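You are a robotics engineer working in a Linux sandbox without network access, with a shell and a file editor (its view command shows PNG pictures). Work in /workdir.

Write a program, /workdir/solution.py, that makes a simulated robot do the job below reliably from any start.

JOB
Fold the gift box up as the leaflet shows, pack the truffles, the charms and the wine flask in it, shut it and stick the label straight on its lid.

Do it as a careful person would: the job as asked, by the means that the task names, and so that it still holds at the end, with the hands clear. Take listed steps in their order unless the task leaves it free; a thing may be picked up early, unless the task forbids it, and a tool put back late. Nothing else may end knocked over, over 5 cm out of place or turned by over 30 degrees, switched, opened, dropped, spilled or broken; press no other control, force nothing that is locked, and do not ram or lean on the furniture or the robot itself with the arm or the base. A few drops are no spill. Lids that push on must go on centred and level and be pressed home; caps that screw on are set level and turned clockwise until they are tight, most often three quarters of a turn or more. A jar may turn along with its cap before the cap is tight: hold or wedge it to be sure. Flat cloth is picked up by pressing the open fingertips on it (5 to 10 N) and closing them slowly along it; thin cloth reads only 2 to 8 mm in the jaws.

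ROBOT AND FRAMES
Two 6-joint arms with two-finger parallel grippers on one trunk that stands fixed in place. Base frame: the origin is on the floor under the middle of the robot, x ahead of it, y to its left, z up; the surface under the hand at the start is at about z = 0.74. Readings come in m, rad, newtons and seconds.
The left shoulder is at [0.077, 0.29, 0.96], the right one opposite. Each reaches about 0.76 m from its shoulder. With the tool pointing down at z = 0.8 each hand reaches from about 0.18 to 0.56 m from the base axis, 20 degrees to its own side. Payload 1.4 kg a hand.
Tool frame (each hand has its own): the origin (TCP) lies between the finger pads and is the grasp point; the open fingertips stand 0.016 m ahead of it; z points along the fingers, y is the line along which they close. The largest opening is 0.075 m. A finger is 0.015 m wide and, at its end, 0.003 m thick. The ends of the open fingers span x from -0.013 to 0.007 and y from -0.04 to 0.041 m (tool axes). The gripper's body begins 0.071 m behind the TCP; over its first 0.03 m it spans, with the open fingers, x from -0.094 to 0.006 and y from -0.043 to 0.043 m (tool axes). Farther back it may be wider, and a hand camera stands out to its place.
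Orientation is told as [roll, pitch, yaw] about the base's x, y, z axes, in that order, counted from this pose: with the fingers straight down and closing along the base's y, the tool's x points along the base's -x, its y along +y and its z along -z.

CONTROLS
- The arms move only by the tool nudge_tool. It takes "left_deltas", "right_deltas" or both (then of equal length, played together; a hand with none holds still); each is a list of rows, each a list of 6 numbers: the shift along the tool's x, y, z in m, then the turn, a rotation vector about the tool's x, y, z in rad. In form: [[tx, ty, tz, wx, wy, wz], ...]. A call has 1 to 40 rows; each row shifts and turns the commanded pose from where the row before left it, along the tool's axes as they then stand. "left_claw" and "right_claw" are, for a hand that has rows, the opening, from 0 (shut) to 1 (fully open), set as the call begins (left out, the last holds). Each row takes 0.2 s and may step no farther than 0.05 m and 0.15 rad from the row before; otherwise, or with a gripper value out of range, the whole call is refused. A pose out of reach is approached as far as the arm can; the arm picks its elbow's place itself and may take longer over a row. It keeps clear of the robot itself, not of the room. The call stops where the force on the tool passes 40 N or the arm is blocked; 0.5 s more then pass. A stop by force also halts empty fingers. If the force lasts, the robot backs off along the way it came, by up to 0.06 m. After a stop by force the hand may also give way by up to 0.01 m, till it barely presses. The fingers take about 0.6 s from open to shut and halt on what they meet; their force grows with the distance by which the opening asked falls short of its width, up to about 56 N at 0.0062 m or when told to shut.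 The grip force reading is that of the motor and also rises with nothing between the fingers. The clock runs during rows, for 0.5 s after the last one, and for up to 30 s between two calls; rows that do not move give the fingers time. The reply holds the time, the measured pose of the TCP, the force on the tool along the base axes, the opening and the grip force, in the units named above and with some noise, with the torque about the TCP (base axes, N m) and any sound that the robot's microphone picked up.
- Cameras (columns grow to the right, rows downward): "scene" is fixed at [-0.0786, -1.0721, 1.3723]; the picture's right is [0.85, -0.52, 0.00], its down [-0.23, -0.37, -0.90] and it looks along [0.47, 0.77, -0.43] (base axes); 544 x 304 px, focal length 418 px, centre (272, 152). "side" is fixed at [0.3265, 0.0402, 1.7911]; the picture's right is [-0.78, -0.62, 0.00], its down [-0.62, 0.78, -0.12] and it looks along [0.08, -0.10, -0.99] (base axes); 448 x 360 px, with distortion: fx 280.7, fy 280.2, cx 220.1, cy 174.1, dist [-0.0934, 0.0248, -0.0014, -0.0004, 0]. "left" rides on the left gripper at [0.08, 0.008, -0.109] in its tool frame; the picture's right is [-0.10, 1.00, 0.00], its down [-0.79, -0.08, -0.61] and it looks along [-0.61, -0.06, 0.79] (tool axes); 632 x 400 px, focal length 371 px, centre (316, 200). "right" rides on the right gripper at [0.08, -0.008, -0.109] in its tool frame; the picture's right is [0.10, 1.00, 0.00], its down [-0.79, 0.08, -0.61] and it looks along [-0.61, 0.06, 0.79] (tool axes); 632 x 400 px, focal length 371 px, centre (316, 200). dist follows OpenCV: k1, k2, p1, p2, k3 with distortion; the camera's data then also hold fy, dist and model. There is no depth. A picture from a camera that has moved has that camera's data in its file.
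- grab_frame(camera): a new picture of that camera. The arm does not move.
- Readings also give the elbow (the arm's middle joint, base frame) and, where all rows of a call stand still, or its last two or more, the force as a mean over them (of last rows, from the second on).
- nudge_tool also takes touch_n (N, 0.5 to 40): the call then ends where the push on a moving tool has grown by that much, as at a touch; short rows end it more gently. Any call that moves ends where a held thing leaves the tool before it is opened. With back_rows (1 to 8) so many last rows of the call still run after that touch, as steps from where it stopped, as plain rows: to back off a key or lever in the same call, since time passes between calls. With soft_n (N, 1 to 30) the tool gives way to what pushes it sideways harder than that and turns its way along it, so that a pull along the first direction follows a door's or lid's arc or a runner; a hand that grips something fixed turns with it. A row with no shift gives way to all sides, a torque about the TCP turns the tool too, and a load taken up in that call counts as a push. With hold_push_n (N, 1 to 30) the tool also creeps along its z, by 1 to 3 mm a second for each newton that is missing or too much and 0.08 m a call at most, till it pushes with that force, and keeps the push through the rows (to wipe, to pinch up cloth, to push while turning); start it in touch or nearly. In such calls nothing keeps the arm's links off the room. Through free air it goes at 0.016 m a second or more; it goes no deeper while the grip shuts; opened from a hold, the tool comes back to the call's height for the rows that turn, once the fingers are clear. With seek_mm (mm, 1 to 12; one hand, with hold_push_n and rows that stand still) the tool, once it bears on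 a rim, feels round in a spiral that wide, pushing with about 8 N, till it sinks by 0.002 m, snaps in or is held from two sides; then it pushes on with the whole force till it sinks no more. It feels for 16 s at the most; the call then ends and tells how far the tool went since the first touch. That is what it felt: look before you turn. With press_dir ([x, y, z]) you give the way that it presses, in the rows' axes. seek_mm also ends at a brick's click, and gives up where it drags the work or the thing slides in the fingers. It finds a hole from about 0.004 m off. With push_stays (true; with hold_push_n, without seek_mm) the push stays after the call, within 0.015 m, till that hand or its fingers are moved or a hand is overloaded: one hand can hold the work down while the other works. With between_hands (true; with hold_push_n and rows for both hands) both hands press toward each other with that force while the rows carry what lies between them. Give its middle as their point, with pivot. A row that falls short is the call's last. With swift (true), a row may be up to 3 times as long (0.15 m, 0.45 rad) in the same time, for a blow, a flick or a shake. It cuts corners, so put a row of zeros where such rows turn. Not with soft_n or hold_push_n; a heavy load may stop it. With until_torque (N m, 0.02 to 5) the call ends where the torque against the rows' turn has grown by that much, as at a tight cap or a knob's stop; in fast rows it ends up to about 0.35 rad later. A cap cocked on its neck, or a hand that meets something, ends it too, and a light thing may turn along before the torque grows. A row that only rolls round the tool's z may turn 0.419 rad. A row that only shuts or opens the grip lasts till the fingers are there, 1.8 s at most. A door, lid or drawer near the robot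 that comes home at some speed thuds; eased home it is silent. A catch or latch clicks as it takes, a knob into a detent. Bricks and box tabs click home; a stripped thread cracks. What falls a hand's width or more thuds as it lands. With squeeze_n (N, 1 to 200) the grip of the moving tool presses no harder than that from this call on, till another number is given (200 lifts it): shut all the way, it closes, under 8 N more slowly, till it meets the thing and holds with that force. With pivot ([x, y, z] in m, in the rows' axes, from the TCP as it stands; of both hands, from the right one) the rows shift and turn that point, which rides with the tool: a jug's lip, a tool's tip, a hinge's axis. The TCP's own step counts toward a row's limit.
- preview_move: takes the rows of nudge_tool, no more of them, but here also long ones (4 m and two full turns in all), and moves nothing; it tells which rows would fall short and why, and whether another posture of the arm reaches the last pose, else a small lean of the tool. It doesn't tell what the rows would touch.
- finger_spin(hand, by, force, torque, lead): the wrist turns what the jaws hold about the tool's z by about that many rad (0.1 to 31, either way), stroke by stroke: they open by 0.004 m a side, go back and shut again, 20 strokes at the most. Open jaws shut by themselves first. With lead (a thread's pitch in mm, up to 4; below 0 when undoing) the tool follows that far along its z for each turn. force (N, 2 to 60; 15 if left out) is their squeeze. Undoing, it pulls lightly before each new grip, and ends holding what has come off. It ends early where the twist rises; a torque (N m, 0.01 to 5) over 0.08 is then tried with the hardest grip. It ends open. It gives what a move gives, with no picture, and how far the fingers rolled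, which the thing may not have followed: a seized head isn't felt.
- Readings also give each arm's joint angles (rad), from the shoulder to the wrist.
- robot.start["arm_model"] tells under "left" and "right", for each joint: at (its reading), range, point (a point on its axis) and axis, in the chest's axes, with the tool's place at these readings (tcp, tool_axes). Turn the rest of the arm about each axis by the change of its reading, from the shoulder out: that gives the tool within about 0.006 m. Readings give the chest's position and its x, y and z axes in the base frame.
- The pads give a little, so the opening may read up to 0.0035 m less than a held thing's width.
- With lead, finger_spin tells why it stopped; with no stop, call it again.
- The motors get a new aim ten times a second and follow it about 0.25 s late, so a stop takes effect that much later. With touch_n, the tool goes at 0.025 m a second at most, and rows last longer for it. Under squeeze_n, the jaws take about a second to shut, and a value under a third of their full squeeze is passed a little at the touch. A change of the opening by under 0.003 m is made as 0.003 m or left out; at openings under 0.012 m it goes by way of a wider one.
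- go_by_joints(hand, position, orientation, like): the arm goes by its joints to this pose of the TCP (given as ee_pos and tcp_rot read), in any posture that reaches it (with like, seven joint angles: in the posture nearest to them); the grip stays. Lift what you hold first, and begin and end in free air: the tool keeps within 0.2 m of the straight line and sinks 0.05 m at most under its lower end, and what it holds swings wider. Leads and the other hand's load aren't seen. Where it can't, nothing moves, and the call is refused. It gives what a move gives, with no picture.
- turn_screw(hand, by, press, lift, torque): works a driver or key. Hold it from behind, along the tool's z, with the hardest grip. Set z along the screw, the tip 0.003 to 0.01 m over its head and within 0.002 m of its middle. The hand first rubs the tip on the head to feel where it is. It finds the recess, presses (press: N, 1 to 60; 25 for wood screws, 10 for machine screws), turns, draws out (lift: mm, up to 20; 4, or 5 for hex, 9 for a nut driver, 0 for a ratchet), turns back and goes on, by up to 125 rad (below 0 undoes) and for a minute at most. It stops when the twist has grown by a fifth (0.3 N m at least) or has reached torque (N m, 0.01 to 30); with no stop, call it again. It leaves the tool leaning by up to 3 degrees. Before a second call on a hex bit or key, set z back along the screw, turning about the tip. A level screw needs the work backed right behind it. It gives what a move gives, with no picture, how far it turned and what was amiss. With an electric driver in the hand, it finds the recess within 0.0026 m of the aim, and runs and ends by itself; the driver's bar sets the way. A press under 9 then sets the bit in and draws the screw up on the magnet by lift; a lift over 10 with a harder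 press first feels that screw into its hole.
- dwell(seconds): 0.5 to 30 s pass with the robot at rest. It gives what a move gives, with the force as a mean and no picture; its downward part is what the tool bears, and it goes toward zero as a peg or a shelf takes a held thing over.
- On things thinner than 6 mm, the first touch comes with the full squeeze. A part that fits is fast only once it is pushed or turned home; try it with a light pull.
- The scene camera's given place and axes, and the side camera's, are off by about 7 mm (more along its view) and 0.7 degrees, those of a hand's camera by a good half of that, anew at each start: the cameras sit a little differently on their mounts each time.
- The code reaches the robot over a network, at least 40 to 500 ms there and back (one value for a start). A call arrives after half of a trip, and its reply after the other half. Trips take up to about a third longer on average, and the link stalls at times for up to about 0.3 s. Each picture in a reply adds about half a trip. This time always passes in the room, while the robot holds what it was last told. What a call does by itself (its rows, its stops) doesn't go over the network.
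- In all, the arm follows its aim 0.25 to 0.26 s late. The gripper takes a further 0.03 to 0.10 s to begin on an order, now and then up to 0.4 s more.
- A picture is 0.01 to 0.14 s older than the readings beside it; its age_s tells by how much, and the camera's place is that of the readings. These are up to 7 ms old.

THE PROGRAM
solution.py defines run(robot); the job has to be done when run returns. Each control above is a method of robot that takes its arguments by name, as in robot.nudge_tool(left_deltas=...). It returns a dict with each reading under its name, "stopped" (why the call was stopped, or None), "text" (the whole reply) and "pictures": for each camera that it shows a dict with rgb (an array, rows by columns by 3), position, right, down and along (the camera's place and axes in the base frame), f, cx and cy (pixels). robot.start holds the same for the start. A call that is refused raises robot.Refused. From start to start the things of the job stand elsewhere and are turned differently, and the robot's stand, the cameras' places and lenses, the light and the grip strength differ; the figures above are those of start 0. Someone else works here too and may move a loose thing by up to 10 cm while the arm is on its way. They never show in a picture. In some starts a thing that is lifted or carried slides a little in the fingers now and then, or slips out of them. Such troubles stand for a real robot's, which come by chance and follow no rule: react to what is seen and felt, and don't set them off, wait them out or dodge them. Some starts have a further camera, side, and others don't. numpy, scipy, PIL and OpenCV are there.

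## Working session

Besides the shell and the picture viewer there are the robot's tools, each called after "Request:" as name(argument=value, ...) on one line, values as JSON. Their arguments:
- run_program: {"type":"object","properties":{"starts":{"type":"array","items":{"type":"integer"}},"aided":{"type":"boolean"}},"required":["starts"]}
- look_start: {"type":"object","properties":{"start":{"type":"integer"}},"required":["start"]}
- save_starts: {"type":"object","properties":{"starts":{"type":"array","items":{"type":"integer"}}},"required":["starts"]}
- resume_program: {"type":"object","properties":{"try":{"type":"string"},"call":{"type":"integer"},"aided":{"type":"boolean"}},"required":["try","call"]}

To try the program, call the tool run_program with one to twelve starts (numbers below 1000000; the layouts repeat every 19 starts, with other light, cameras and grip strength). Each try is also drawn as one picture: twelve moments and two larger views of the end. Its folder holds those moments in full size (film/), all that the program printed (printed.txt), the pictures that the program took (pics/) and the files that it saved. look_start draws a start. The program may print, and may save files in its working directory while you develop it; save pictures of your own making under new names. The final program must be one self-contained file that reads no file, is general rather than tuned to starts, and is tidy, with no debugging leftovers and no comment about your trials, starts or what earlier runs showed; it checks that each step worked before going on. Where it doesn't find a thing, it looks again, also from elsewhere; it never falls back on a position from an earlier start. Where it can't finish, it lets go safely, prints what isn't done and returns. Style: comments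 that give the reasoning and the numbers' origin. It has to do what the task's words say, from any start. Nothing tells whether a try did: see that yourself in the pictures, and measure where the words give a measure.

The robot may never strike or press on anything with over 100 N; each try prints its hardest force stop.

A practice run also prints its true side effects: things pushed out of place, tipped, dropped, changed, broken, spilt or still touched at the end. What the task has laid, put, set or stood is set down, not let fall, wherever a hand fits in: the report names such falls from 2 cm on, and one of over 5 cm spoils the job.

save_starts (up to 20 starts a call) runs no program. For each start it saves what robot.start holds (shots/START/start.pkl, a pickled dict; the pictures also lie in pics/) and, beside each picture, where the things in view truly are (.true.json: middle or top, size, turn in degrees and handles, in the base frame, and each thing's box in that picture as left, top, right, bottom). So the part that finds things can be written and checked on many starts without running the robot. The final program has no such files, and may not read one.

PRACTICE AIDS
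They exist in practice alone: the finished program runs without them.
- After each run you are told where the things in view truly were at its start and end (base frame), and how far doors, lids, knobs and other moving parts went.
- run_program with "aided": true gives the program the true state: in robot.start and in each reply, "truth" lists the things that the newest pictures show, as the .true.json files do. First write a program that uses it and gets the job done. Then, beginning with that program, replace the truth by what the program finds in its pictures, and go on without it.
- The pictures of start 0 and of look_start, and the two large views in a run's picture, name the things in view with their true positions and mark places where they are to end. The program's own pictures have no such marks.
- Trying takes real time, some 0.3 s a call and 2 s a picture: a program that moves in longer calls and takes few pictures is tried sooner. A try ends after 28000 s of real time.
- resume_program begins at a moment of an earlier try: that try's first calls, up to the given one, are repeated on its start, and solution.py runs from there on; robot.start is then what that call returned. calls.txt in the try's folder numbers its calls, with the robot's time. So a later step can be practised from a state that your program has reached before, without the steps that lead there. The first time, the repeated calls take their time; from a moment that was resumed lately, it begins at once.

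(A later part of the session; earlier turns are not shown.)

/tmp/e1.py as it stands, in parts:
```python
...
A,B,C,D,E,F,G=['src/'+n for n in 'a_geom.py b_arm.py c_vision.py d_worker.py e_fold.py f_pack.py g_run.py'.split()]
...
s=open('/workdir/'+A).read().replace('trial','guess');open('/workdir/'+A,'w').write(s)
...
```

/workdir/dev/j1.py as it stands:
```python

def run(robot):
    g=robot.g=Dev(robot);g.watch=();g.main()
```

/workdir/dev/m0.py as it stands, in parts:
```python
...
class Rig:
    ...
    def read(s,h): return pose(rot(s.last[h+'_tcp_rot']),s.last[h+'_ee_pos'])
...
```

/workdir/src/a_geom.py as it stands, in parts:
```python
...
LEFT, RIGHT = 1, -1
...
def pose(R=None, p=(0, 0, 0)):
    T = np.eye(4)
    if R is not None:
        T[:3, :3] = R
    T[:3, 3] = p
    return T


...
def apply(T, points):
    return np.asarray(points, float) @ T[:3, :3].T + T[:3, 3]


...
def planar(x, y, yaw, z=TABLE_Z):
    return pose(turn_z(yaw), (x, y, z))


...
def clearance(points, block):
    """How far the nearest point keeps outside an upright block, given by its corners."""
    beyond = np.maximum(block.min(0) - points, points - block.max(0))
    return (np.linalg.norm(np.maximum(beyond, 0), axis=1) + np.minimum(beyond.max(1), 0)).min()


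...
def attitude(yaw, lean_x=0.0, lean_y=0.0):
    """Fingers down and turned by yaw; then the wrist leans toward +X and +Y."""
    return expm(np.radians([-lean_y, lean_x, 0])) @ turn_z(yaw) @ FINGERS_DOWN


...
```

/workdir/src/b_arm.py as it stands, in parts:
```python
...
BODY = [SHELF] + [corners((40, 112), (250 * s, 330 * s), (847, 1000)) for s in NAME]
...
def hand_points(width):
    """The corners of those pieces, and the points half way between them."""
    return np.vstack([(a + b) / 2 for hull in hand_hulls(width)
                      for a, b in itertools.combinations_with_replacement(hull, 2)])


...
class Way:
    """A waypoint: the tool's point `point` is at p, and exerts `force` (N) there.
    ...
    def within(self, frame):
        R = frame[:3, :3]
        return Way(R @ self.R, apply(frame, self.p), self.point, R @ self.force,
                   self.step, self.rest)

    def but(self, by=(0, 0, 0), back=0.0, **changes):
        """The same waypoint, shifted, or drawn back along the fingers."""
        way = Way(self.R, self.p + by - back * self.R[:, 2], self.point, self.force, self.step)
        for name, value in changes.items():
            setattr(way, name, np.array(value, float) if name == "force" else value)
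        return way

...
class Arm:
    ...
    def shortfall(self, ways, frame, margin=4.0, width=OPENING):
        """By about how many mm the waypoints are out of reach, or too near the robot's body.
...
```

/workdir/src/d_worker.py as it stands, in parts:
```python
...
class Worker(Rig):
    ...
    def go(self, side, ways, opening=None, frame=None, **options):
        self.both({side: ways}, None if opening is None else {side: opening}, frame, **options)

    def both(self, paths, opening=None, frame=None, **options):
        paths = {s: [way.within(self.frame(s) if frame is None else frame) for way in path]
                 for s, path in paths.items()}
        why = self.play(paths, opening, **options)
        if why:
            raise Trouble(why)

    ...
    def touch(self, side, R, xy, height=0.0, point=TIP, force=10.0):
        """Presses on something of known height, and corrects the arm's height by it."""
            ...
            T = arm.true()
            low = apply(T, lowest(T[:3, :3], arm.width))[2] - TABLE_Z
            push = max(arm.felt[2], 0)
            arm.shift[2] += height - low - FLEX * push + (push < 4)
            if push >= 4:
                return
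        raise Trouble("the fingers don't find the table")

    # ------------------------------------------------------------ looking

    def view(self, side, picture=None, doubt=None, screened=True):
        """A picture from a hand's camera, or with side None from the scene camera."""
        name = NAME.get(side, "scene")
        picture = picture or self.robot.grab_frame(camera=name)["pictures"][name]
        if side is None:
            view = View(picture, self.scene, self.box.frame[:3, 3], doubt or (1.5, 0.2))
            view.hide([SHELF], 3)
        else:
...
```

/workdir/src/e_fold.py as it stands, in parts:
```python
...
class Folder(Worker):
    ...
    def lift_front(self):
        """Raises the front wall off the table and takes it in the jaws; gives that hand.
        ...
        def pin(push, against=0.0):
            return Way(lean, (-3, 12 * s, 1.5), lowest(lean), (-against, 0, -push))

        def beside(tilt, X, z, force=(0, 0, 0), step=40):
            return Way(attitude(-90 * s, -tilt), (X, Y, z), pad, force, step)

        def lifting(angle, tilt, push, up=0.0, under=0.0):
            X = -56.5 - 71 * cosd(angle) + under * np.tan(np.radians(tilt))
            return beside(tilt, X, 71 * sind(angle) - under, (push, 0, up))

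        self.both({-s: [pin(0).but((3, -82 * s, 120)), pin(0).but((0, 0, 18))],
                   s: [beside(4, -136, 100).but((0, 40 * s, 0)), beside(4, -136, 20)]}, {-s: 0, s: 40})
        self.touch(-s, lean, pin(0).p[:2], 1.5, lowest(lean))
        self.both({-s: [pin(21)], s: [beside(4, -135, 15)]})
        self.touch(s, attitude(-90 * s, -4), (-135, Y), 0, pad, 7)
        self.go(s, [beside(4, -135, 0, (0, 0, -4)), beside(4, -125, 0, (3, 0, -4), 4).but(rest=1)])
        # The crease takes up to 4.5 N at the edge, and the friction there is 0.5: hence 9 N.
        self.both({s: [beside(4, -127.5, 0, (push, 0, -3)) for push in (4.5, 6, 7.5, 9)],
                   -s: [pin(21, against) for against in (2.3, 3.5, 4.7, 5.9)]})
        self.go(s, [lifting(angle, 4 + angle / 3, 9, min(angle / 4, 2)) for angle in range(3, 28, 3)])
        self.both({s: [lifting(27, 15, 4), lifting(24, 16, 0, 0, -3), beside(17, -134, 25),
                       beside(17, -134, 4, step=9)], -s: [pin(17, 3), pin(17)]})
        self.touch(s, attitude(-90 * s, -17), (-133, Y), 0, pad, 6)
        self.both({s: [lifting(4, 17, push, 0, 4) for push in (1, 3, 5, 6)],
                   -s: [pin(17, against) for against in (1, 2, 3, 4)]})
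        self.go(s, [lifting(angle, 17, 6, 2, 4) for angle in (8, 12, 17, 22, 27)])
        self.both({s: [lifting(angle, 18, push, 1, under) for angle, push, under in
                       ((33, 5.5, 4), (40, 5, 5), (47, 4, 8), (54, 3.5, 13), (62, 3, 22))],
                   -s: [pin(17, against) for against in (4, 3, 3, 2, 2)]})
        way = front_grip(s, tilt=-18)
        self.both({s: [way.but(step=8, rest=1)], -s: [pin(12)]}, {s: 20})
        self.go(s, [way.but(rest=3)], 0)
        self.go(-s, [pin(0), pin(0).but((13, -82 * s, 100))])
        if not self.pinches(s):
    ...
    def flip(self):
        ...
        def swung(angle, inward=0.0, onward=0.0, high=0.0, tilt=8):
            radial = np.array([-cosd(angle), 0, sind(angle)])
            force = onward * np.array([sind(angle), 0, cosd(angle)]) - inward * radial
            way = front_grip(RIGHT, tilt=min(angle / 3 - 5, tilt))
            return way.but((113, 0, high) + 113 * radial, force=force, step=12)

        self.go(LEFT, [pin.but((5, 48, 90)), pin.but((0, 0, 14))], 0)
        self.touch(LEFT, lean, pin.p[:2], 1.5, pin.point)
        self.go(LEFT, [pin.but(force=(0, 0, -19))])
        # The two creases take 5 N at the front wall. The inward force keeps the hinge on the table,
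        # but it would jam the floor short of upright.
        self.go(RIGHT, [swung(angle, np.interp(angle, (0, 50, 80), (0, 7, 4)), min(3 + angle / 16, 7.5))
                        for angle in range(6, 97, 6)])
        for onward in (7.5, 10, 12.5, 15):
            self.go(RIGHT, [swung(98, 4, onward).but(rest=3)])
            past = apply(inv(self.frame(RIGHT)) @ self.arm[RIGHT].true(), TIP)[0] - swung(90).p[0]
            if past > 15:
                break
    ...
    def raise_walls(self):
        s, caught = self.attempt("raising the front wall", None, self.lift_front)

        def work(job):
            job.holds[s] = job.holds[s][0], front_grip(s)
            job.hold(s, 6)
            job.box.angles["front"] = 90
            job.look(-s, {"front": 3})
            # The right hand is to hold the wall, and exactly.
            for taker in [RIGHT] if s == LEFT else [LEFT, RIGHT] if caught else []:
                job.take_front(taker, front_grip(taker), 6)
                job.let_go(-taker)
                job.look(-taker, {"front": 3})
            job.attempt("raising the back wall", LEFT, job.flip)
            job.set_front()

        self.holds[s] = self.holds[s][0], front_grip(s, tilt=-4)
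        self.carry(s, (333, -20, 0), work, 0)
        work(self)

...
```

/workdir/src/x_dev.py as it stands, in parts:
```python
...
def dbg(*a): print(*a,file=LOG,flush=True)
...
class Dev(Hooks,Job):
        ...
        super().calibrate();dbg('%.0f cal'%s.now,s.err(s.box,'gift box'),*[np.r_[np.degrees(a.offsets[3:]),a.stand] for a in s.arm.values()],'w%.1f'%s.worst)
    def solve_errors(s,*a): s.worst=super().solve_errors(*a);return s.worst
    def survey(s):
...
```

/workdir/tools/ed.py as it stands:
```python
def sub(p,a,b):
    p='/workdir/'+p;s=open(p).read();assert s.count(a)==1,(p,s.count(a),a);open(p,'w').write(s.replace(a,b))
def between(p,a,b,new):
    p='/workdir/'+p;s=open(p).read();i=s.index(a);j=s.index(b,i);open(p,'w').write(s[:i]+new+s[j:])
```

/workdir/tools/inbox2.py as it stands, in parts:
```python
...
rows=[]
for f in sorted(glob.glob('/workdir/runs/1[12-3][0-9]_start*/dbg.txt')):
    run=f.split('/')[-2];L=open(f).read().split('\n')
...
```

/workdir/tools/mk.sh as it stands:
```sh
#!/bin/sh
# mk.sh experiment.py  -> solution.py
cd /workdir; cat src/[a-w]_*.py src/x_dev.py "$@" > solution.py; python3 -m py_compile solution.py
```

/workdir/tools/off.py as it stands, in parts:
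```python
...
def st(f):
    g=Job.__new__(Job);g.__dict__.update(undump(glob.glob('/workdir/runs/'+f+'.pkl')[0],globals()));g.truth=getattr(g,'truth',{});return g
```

Request:
resume_program(try="131_start232", call=33, aided=true)

```text
start 232: the program ran to its end; ended at 113 s after 30 calls; force stops 0; side effects: gift box is still touched; picture: runs/140_start232/film.png
truly, at the start (base frame, m): gift box middle [0.351, -0.128, 0.741], turned -65.0 degrees; truffles middle [0.426, 0.174, 0.753], turned -98.0 degrees; gift box inside top [0.355, -0.126, 0.743], turned -65.0 degrees; charms middle [0.342, 0.186, 0.753], turned -98.0 degrees; wine flask middle [0.51, 0.162, 0.755], turned -8.0 degrees; label middle [0.375, -0.527, 0.815], turned -105.0 degrees; gift box front wall middle [0.268, -0.167, 0.741], turned to 0.0 degrees (shut 90.0, open 0.0); gift box left inner wall middle [0.263, 0.059, 0.741], turned to 0.0 degrees (shut 90.0, open 0.0); gift box left wall top middle [0.28, 0.024, 0.741], turned to 0.0 degrees (shut 90.0, open 0.0); gift box right front ear middle [0.318, -0.271, 0.741], turned to -0.0 degrees (shut 90.0, open 0.0); gift box left back ear middle [0.384, 0.015, 0.741], turned to 0.0 degrees (shut 90.0, open 0.0); gift box left outer wall middle [0.296, -0.011, 0.741], turned to -0.0 degrees (shut 90.0, open 0.0); gift box left front ear middle [0.22, -0.062, 0.741], turned to -0.0 degrees (shut 90.0, open 0.0); gift tray middle [0.426, 0.174, 0.746], turned -98.0 degrees; gift box right outer wall middle [0.406, -0.245, 0.741], turned to -0.0 degrees (shut 90.0, open 0.0); gift box left lid wing middle [0.47, 0.048, 0.741], turned to 0.0 degrees (shut 90.0, open 0.0)
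truly, at the end (base frame, m): gift box middle [0.365, -0.129, 0.741], turned -63.0 degrees; truffles middle [0.427, 0.177, 0.753], turned -97.0 degrees; gift box inside top [0.369, -0.127, 0.743], turned -63.0 degrees; charms middle [0.343, 0.188, 0.753], turned -97.0 degrees; wine flask middle [0.511, 0.166, 0.755], turned -7.0 degrees; label middle [0.375, -0.527, 0.815], turned -105.0 degrees; gift box front wall middle [0.283, -0.17, 0.747], turned to 8.3 degrees (shut 90.0, open 0.0); gift box right front ear middle [0.336, -0.272, 0.746], turned to 0.0 degrees (shut 90.0, open 0.0); gift box back wall middle [0.447, -0.087, 0.741], turned to 0.0 degrees (shut 90.0, open 0.0); gift box right outer wall middle [0.423, -0.244, 0.741], turned to 0.0 degrees (shut 90.0, open 0.0); gift box left outer wall middle [0.307, -0.013, 0.741], turned to 0.0 degrees (shut 90.0, open 0.0); gift box right back ear middle [0.498, -0.191, 0.742], turned to 0.0 degrees (shut 90.0, open 0.0); gift box left back ear middle [0.394, 0.015, 0.742], turned to 0.0 degrees (shut 90.0, open 0.0); gift box left front ear middle [0.233, -0.066, 0.746], turned to 0.0 degrees (shut 90.0, open 0.0); gift box right wall top middle [0.44, -0.279, 0.742], turned to 0.1 degrees (shut 90.0, open 0.0); gift box left wall top middle [0.29, 0.021, 0.742], turned to -0.0 degrees (shut 90.0, open 0.0)
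truly, parts that move: gift box front wall turns from 90 (shut) to 0 (open) degrees: 0 at the start, 0 to 29 on the way, 8.3 at the end; gift box left inner wall turns from 90 (shut) to 0 (open) degrees: 0 at the start, 0 to 0 on the way, -0 at the end; gift box left wall top turns from 90 (shut) to 0 (open) degrees: 0 at the start, 0 to 0 on the way, -0 at the end; gift box right front ear turns from 90 (shut) to 0 (open) degrees: -0 at the start, -0 to -0 on the way, 0 at the end; gift box left back ear turns from 90 (shut) to 0 (open) degrees: 0 at the start, 0 to 0 on the way, 0 at the end; gift box left outer wall turns from 90 (shut) to 0 (open) degrees: -0 at the start, -0 to 0.1 on the way, 0 at the end; gift box left front ear turns from 90 (shut) to 0 (open) degrees: -0 at the start, -0 to -0 on the way, 0 at the end; gift box right outer wall turns from 90 (shut) to 0 (open) degrees: -0 at the start, -0 to -0 on the way, 0 at the end
end
```

```bash
cd /workdir && cut -c1-200 runs/140_start232/dbg.txt; python3 - <<'EOF'
import cv2,numpy as np,glob
f=sorted(glob.glob('/workdir/runs/140_start232/pics/*scene.png'))[-1]
cv2.imwrite('/workdir/v/a.png',cv2.resize(cv2.imread(f)[40:290,60:400],None,fx=3.2,fy=3.2,interpolation=cv2.INTER_CUBIC))
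EOF
```

```text
    look R v18 q1.00  e(-0.5 0.8 y0.5)  sh [-0.4 -0.8  0.9]
85 c37 make_room R | b=30 box(365 -129 y27 t0)
    look R v18 q0.99  e(-0.5 0.5 y-0.1)  sh [-0.5 -0.1  1.1]
91 c46 make_room R |  box(365 -129 y27 t0)
SAVED t call 54 t=106
4 0 [-134.9  -47.5    3.4] F [-0.7 -0.8  0.5] M [ 20.0 -20.0 -10.0] [ 30.9   5.6 162.2  -5.4  91.7 -85.6] clr 3
2 0 [-133.9  -47.3    2.2] F [-1.4 -1.3  1.6] M [  0.0 -10.0 -20.0] [ 30.9   6.1 162.1  -5.8  91.7 -85.6] clr 4
0 0 [-133.0  -47.2   -0.1] F [-0.4 -0.9  0.7] M [-20.0  60.0 -20.0] [ 30.9   7.1 162.0  -6.7  91.7 -85.6] clr 4
0 2 [-134.7  -47.1   -0.3] F [0.7 1.7 0.4] M [-60.0  20.0 -20.0] [ 30.8   6.9 162.3  -6.7  91.5 -85.6] clr 3
0 4 [-134.7  -46.1   -0.7] F [ 0.2 -0.3  4.6] M [-40.0 100.0 -10.0] [ 31.1   7.1 162.1  -6.5  91.5 -85.6] clr 3
0 6 [-135.1  -46.2   -1.0] F [1.0 0.8 6.4] M [-90.0 170.0 -80.0] [ 30.9   7.0 162.3  -6.8  91.4 -85.6] clr 3
112 c33 lift_front  TROUBLE end | F=8 box(365 -129 y27 t0)
```

View /workdir/v/a.png

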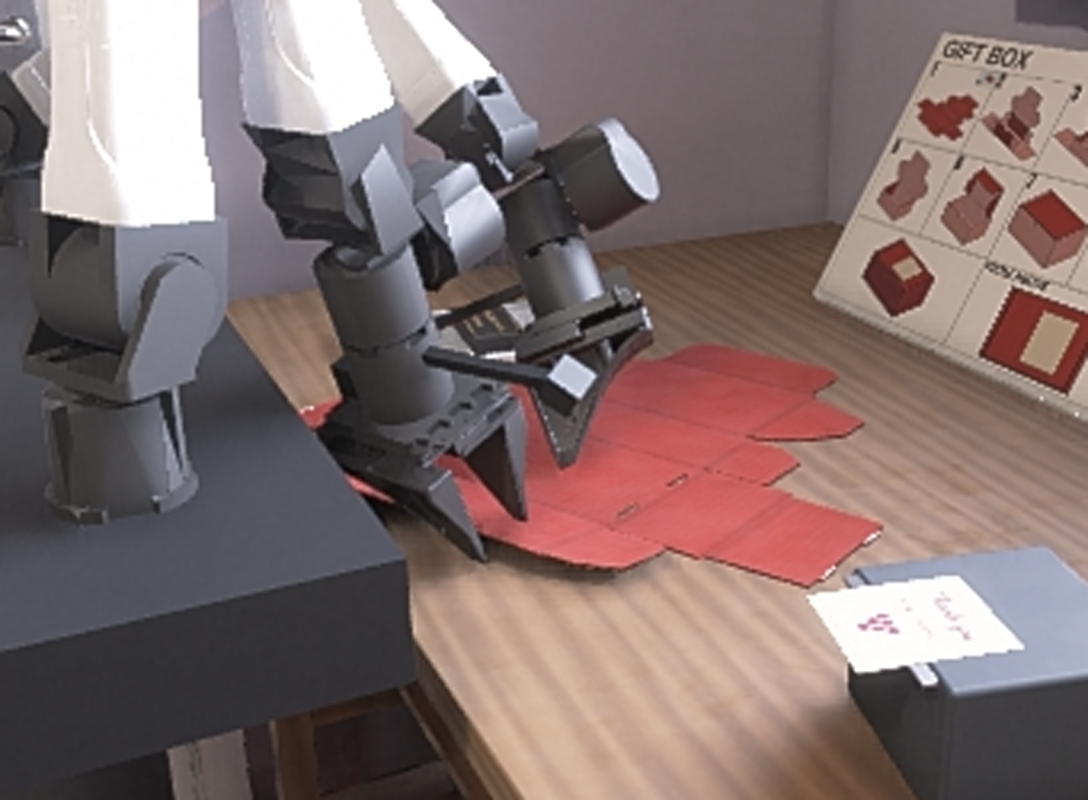

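```bash
cd /workdir && tools/py - <<'EOF'
from off import *
import re,collections
D=collections.defaultdict(list)
for f in sorted(glob.glob('/workdir/runs/1[12-3][0-9]_start*/dbg.txt')):
    run=f.split('/')[-2];T=open(f).read()
    if int(run[:3])<116 or int(run[:3])>131 or not os.path.exists(f.replace('dbg.txt','s1.pkl')): continue
    first=re.split(r'\n[^\n]* lift_front ',T)[0];m=re.findall(r'make_room (\w).*box\((-?\d+) (-?\d+) y(-?\d+)',first)
    if not m: continue
    g=st(run+'/s1');s=1 if m[-1][0]=='L' else -1;B=planar(*map(float,m[-1][1:]));A=g.arm[s]
    way = Way(attitude(-90 * s, -17), (-134, 48 * s, 0), (0, -20 * s, 16))
    cmd=8-A.shortfall([way],B,-50,40);tr=min(clearance(apply(way.within(B).pose(),hand_points(40)),b) for b in BODY)
    tuck=apply(B,g.box.outline['tuck'])[:,0].max()
    D[int(run.split('start')[1])%19].append('%s:%d y%s %.0f/%.0f t%.0f/%.0f%s'%(run[-3:],len(m)-1,m[-1][3],cmd,tr,tuck,g.room[1],'!'*('lift_front  TROUBLE' in T)))
for k in sorted(D): print(k,' | '.join(D[k]))
EOF
sed -n '/def survey/,$p' src/d_worker.py
```

```text
0 152:0 y-12 8/64 t736/756 | 190:0 y-12 8/64 t736/755 | 228:0 y-12 8/64 t736/755
1 115:1 y-35 8/9 t642/665 | 172:1 y-33 8/7 t647/665
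2 135:0 y-20 8/18 t686/707 | 192:0 y-20 8/18 t686/706 | 230:0 y-20 8/18 t686/707
3 155:1 y-25 8/8 t668/665 | 174:1 y-26 -3/-5 t649/665 | 193:1 y-25 1/-3 t657/665 | 231:1 y-26 -1/-3 t655/665
4 137:1 y26 7/3 t661/665 | 156:1 y24 8/7 t668/665! | 194:1 y27 4/6 t662/667! | 232:1 y27 1/3 t659/667!
5 157:0 y-23 8/29 t692/712 | 195:0 y-23 8/29 t692/712 | 233:0 y-23 8/29 t692/712
6 158:0 y-30 8/84 t732/758! | 196:0 y-30 8/84 t732/753 | 234:0 y-30 8/84 t732/753
7 140:0 y20 8/17 t685/702 | 159:0 y20 8/17 t685/690 | 178:0 y20 8/17 t685/706
8 160:0 y31 8/12 t658/682 | 179:0 y31 8/12 t658/678
9 142:0 y19 8/66 t734/758
10 124:2 y-24 5/-3 t658/665 | 181:1 y-27 -4/-5 t647/665
11 125:0 y-32 8/58 t701/723 | 239:0 y-32 8/58 t701/722
12 183:1 y-30 -2/1 t649/665 | 202:1 y-29 0/4 t655/665 | 240:1 y-29 3/8 t659/665
13 127:0 y-18 3/-4 t665/672 | 146:0 y-18 2/-4 t665/674
14 128:0 y16 2/-5 t666/693 | 147:0 y16 1/-5 t666/694! | 166:0 y16 1/-5 t666/694 | 185:0 y16 8/-5 t666/688 | 204:0 y16 8/-5 t666/688! | 242:0 y16 7/-5 t666/690
15 129:1 y-32 8/11 t654/665
16 130:1 y19 -2/-5 t662/665
17 150:0 y-9 8/96 t768/788 | 169:0 y-9 8/96 t768/787 | 245:0 y-9 8/96 t768/786
18 132:1 y-28 8/12 t665/665
    def survey(self):
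        """Finds what the folding has to keep clear of."""
        self.find_beside(LEFT, self.tray, attitude(-90, 0, -15))       # leaning away from the wall
        self.find_beside(RIGHT, self.feeder, attitude(0))
        self.screens = self.feeder.hulls()
        # The table reaches at least as near as the things on it. The leaflet stands at its back.
        x = np.vstack(self.box.hulls())[:, 0]
        self.room = [min(x.min(), np.vstack(self.tray.hulls() + self.screens)[:, 0].min()),
                     max(x.max() + 20, 665)]

    # ------------------------------------------------------------ choosing where to work

    def rehearse(self, work):
        """Plays `work` on a stand-in that only takes notes, in the box's frame.

        Gives each hand's waypoints, and points that the hands will sweep.
        """
        ways, widths, swept = {s: [] for s in NAME}, {s: 40 for s in NAME}, []

        def note(paths, opening=None, frame=None, **_):
            stand_in.clicks += 1
            widths.update(opening or {})
            for s, path in paths.items() if frame is None else ():
                swept.extend(apply(way.pose(), hand_points(widths[s])) for way in path)
                for way in path:
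                    if not ways[s] or way.but(step=25).rows_from(ways[s][-1]) > 1:
                        ways[s].append(way)

        stand_in = copy.copy(self)
        stand_in.box, stand_in.holds, stand_in.both = copy.copy(self.box), dict(self.holds), note
        stand_in.wait = stand_in.touch = stand_in.look = lambda *_, **__: []
        stand_in.pinches = lambda _: True
        work(stand_in)
        return ways, np.vstack(swept)

    def find_place(self, preferred, work):
        """The box frame nearest to `preferred` = (x, y, yaw) in which `work` can be done."""
        ways, swept = self.rehearse(work)
        outermost = swept[cv2.convexHull(swept[:, :2].astype(np.float32), returnPoints=False)[:, 0]]
        swept = np.unique(4 * np.round(swept[swept[:, 2] < 90] / 4), axis=0)
        card = np.vstack([apply(T, self.box.rim[name][:, 0])
                          for name, T in panel_poses(self.box.angles).items()])
        # The goods stand 25 mm high on the tray, and the label overhangs the feeder by 23.
        blocks = [(self.tray.frame, corners((-135, 135), (-75, 75), (-99, 12))),
                  (self.tray.frame, corners((-112, 112), (-55, 55), (-99, 25))),
                  (self.feeder.frame, corners((-83, 60), (-60, 60), (-99, 76)))]

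        def cost(place):
            frame = planar(*place)
            short = [self.arm[s].shortfall(ways[s], frame, 6, 40) for s in NAME]
            short += [8 - clearance(apply(inv(T) @ frame, np.vstack([swept, card])), block)
                      for T, block in blocks]
            short += [min(self.room[0], 270) - apply(frame, self.box.outline["floor"])[:, 0].min(),
                      apply(frame, card)[:, 0].max() - self.room[1],
                      apply(frame, outermost)[:, 1].max() - self.tray.frame[1, 3] - WALL_BEYOND_TRAY]
            return 10 * np.maximum(short, 0).sum() + np.linalg.norm((place - preferred) * (1, 0.4, 2.5))

        start = np.array([preferred[0] + 15, self.box.frame[1, 3], preferred[2]])
        simplex = start + np.vstack([(0, 0, 0), np.diag([25, 40, 8])])
        return planar(*minimize(cost, start, method="Nelder-Mead", options={
            "initial_simplex": simplex, "xatol": 2, "fatol": 4, "maxfev": 90}).x)
```

```bash
cd /workdir && tools/py - <<'EOF'
from ed import *
f='src/d_worker.py'
sub(f,'''    # ------------------------------------------------------------ looking
''','''    def bear(self, side, way):
        """Presses down hard, and eases off if it comes out harder still: at 40 N the arm is stopped."""
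        arm = self.arm[side]
        for _ in range(3):
            self.go(side, [way.but(rest=2)])
            excess = arm.felt[2] + way.force[2]
            if excess < 3:
                return
            arm.shift[2] -= (excess - 1) / 2        # upright, the arm gives 1 mm to some 2 N

    # ------------------------------------------------------------ looking
''')
sub(f,'stand_in.wait = stand_in.touch = stand_in.look =','stand_in.wait = stand_in.touch = stand_in.bear = stand_in.look =')
f='src/e_fold.py'
sub(f,'''        self.both({-s: [pin(21)], s: [beside(4, -135, 15)]})
''','''        self.bear(-s, pin(21))
''')
sub(f,'''        self.both({s: [lifting(27, 15, 4), lifting(24, 16, 0, 0, -3), beside(17, -134, 25),
                       beside(17, -134, 4, step=9)], -s: [pin(17, 3), pin(17)]})
        self.touch(s, attitude(-90 * s, -17), (-133, Y), 0, pad, 6)
        self.both({s: [lifting(4, 17, push, 0, 4) for push in (1, 3, 5, 6)],
                   -s: [pin(17, against) for against in (1, 2, 3, 4)]})
''','''        # The hand comes down well clear of the edge, and more upright, for the shelf is close behind.
        self.both({s: [lifting(27, 15, 4), lifting(24, 14, 0, 0, -3), beside(9, -138, 25, step=10),
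                       beside(9, -138, 4, step=7)], -s: [pin(17, 3), pin(17)]})
        self.touch(s, attitude(-90 * s, -9), (-137, Y), 0, pad, 6)
        self.go(s, [beside(9, -137, 2), beside(17, -130, 2, step=4)])
        self.both({s: [lifting(4, 17, push, 0, 4) for push in (1, 3, 5, 6)],
                   -s: [pin(17, against) for against in (1, 2, 3, 4)]})
''')
sub(f,'''        self.go(LEFT, [pin.but(force=(0, 0, -19))])
''','''        self.bear(LEFT, pin.but(force=(0, 0, -19)))
''')
sub(f,'None, self.lift_front)','None, self.lift_front, tries=4)')
sub('src/x_dev.py',"    def solve_errors","""    def bear(s,side,way):
        z=s.arm[side].shift[2];super().bear(side,way);dbg('    bear',s.arm[side].felt,'dz %.1f'%(s.arm[side].shift[2]-z))
    def solve_errors""")
EOF
cat > dev/m1.py <<'EOF'

def run(robot):
    g=robot.g=Dev(robot,'131_start232/c33',33);g.watch=('lift_front',);g.keep=False
    try: g.lift_front()
    except Trouble as t: print(t)
EOF
tools/mk.sh dev/m1.py
```

```text
(no output)
```

Request:
resume_program(try="131_start232", call=33, aided=true)

```text
start 232: the program ran to its end; ended at 127 s after 36 calls; force stops 0; side effects: gift box front is still touched; picture: runs/141_start232/film.png
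truly, at the start (base frame, m): gift box middle [0.351, -0.128, 0.741], turned -65.0 degrees; truffles middle [0.426, 0.174, 0.753], turned -98.0 degrees; gift box inside top [0.355, -0.126, 0.743], turned -65.0 degrees; charms middle [0.342, 0.186, 0.753], turned -98.0 degrees; wine flask middle [0.51, 0.162, 0.755], turned -8.0 degrees; label middle [0.375, -0.527, 0.815], turned -105.0 degrees; gift box front wall middle [0.268, -0.167, 0.741], turned to 0.0 degrees (shut 90.0, open 0.0); gift box left inner wall middle [0.263, 0.059, 0.741], turned to 0.0 degrees (shut 90.0, open 0.0); gift box left wall top middle [0.28, 0.024, 0.741], turned to 0.0 degrees (shut 90.0, open 0.0); gift box right front ear middle [0.318, -0.271, 0.741], turned to -0.0 degrees (shut 90.0, open 0.0); gift box left back ear middle [0.384, 0.015, 0.741], turned to 0.0 degrees (shut 90.0, open 0.0); gift box left outer wall middle [0.296, -0.011, 0.741], turned to -0.0 degrees (shut 90.0, open 0.0); gift box left front ear middle [0.22, -0.062, 0.741], turned to -0.0 degrees (shut 90.0, open 0.0); gift tray middle [0.426, 0.174, 0.746], turned -98.0 degrees; gift box right outer wall middle [0.406, -0.245, 0.741], turned to -0.0 degrees (shut 90.0, open 0.0); gift box left lid wing middle [0.47, 0.048, 0.741], turned to 0.0 degrees (shut 90.0, open 0.0)
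truly, at the end (base frame, m): gift box middle [0.364, -0.129, 0.742], turned -63.0 degrees; truffles middle [0.427, 0.177, 0.753], turned -97.0 degrees; gift box inside top [0.368, -0.127, 0.743], turned -63.0 degrees; charms middle [0.343, 0.188, 0.753], turned -97.0 degrees; wine flask middle [0.511, 0.166, 0.755], turned -7.0 degrees; label middle [0.375, -0.527, 0.815], turned -105.0 degrees; gift box right front ear middle [0.357, -0.262, 0.775], turned to 0.0 degrees (shut 90.0, open 0.0); gift box front wall middle [0.304, -0.16, 0.776], turned to 71.2 degrees (shut 90.0, open 0.0); gift box right outer wall middle [0.423, -0.243, 0.742], turned to 0.1 degrees (shut 90.0, open 0.0); gift box right wall top middle [0.441, -0.278, 0.742], turned to -0.0 degrees (shut 90.0, open 0.0); gift box left front ear middle [0.252, -0.057, 0.775], turned to 0.0 degrees (shut 90.0, open 0.0); gift box right inner wall middle [0.459, -0.312, 0.742], turned to -0.0 degrees (shut 90.0, open 0.0); gift box left wall top middle [0.287, 0.02, 0.742], turned to -0.0 degrees (shut 90.0, open 0.0); gift box left outer wall middle [0.305, -0.014, 0.742], turned to 0.3 degrees (shut 90.0, open 0.0); gift box left inner wall middle [0.27, 0.054, 0.742], turned to -0.0 degrees (shut 90.0, open 0.0); gift box right back ear middle [0.497, -0.19, 0.742], turned to 0.1 degrees (shut 90.0, open 0.0)
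truly, parts that move: gift box front wall turns from 90 (shut) to 0 (open) degrees: 0 at the start, 0 to 71.7 on the way, 71.2 at the end; gift box left inner wall turns from 90 (shut) to 0 (open) degrees: 0 at the start, 0 to 0 on the way, -0 at the end; gift box left wall top turns from 90 (shut) to 0 (open) degrees: 0 at the start, 0 to 0 on the way, -0 at the end; gift box right front ear turns from 90 (shut) to 0 (open) degrees: -0 at the start, -0 to -0 on the way, 0 at the end; gift box left back ear turns from 90 (shut) to 0 (open) degrees: 0 at the start, 0 to 0.1 on the way, 0.1 at the end; gift box left outer wall turns from 90 (shut) to 0 (open) degrees: -0 at the start, -0 to 0.4 on the way, 0.3 at the end; gift box left front ear turns from 90 (shut) to 0 (open) degrees: -0 at the start, -0 to -0 on the way, 0 at the end; gift box right outer wall turns from 90 (shut) to 0 (open) degrees: -0 at the start, -0 to 0.1 on the way, 0.1 at the end
```

```bash
cd /workdir && cut -c1-170 runs/141_start232/dbg.txt
```

```text
      c34 L [155 421 170]>[155 423 170] F[0 1 0] w75 |  box(351 -128 y25 t0)
      c35 R [ -35 -150  110]>[ -36 -150  112] F[-2 -1  0] w75 |  box(351 -128 y25 t0)
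    look R v18 q1.00  e(-0.5 0.8 y0.5)  sh [-0.3 -1.0  1.0]
85 c37 make_room R | b=30 box(361 -130 y28 t0)
      c43 L [142 428 170]>[139 428 168] F[-1  0 -2] w0 |  box(361 -130 y28 t0)
      c44 R [ -35 -150  110]>[ -35 -150  112] F[-2  1  0] w75 |  box(361 -130 y28 t0)
    look R v18 q0.99  e(-0.3 0.7 y-0.2)  sh [-0.7  0.1  1.0]
91 c46 make_room R |  box(361 -130 y28 t0)
      c47 L [ -3 -12  20]>[ -5 -11  19] F[-4  3  2] w0 R [-136  -48   20]>[-137  -47   19] F[ 0 -1  2] w40 |  box(361 -130 y28 t0)
      c48 L [ -3 -12   2]>[-4 -7  0] F[-2  3 16] w0 |  box(361 -130 y28 t0)
      c49 L [ -3 -12   2]>[-6 -1 -8] F[ 0  3 26] w0 |  box(361 -130 y28 t0)
      c50 L [ -3 -12   2]>[-5 -1 -8] F[-1  3 26] w0 |  box(361 -130 y28 t0)
      c51 L [ -3 -12   2]>[-5 -2 -9] F[-2  2 23] w0 |  box(361 -130 y28 t0)
    bear [-1.7  2.4 23.1] dz -4.0
      c52 R [-135  -48    0]>[-137  -44    0] F[-1  2 15] w40 |  box(361 -130 y28 t0)
      c53 R [-125  -48    0]>[-123  -45    0] F[-5 -2  1] w40 |  box(361 -130 y28 t0)
      c54 R [-128  -48    0]>[-120  -45    1] F[-5 -2 -2] w41 L [ -3 -12   2]>[-9 -2 -9] F[ 7  4 23] w0 |  box(361 -130 y28 t0)
      c55 R [-120  -48   32]>[-112  -45   35] F[-6 -3  0] w41 | F=29 box(361 -130 y28 t0)
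      c56 R [-138  -48    4]>[-137  -47    5] F[-1  0  2] w40 L [ -3 -12   2]>[-5 -4 -6] F[ 0  2 21] w0 | F=8 box(361 -130 y28 t0)
      c57 R [-137  -48    0]>[-139  -44   -1] F[-1  0  4] w40 | F=4 box(361 -130 y28 t0)
      c58 R [-137  -48    0]>[-138  -44    1] F[-1  1 11] w40 | F=4 box(361 -130 y28 t0)
      c59 R [-130  -48    2]>[-130  -47    2] F[ 1  1 -2] w40 | F=7 box(361 -130 y28 t0)
      c60 R [-126  -48    1]>[-120  -48    4] F[-5 -2  0] w40 L [ -3 -12   2]>[-7 -4 -6] F[ 3  3 19] w0 | F=7 box(361 -130 y28 t0)
      c61 R [-119  -48   28]>[-111  -48   32] F[-5 -1 -3] w40 | F=30 box(361 -130 y28 t0)
      c62 R [-83 -48  41]>[-95 -49  39] F[-7 -4  2] w40 L [ -3 -12   2]>[-5 -5 -6] F[ 1  3 20] w0 | F=48 box(362 -130 y28 t0)
      c63 R [-67 -62  33]>[-78 -57  32] F[-4  0 -1] w21 L [ -3 -12   2]>[-3 -7 -4] F[ 0  2 14] w0 | F=54 box(362 -130 y28 t0)
      c64 R [-67 -62  33]>[-65 -58  37] F[0 1 3] w2 | F=72 box(362 -130 y28 t0)
      c65 L [ 10  70 102]>[  9  69 103] F[ 3 -2  0] w0 | F=71 box(364 -130 y28 t0)
      c66 R [-67 -62  33]>[-66 -60  35] F[-1 -2  1] w2 | F=71 box(364 -129 y27 t0)
      c67 L [-30 150 145]>[-33 150 146] F[ 0  0 -1] w75 | F=71 b=30 box(364 -129 y27 t0)
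    settle off 2.7
    look L v18 q0.99  e(0.8 1.8 y0.4)  sh [ 1.5  0.3 -0.5]
127 c33 lift_front  | F~71 box(364 -129 y27 t0)
```

```bash
cd /workdir && tools/py - <<'EOF'
from ed import *
f='src/e_fold.py'
sub(f,'''lifting(24, 14, 0, 0, -3), beside(9, -138, 25, step=10),
                       beside(9, -138, 4, step=7)]''','''lifting(24, 15, 0, 0, -3), beside(12, -138, 25, step=10),
                       beside(12, -138, 4, step=7)]''')
sub(f,'attitude(-90 * s, -9), (-137, Y)','attitude(-90 * s, -12), (-137, Y)')
sub(f,'[beside(9, -137, 2), beside(17, -130, 2, step=4)]','[beside(12, -137, 2), beside(17, -130, 2, step=4)]')
EOF
tools/mk.sh dev/j1.py; (time timeout 500 python3 tools/fake.py 4) 2>&1 | tail -8 | cut -c1-200; cat tools/t.sh
```

```text
4 t=788 325,-159,7 322,-178,0 329,-83,-6 332,-6,2 359,-121,27 329,-63,14  
     shelfL-9@carry:1347/shut:2077 shelfL-9@look:1058/work:2055 shelfL-9@fold_win:1988

real	0m48.637s
user	0m48.646s
sys	0m0.099s
#!/bin/sh
# troubles of a batch: tools/t.sh 116
for d in /workdir/runs/$1_*; do echo "== $(basename $d) $(grep -a '^END' $d/dbg.txt | sed 's/.* \(L[=~][0-9]*\) \(T[=~][0-9]*\).*box([^)]*)/\1 \2/' | tr -d ,)"; grep -a "TROUBLE\|!!\|STOP\|nomatch\|moved True\|inbox False\|FF" $d/dbg.txt | grep -av "!! heard: click, click$\|!! heard: click$" | sed 's/(the readings are.*//; s/the force on the tool passed its limit at//; s/|.*box(/| box(/; s/; the commanded.*//' | cut -c1-${2:-150}; done
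```

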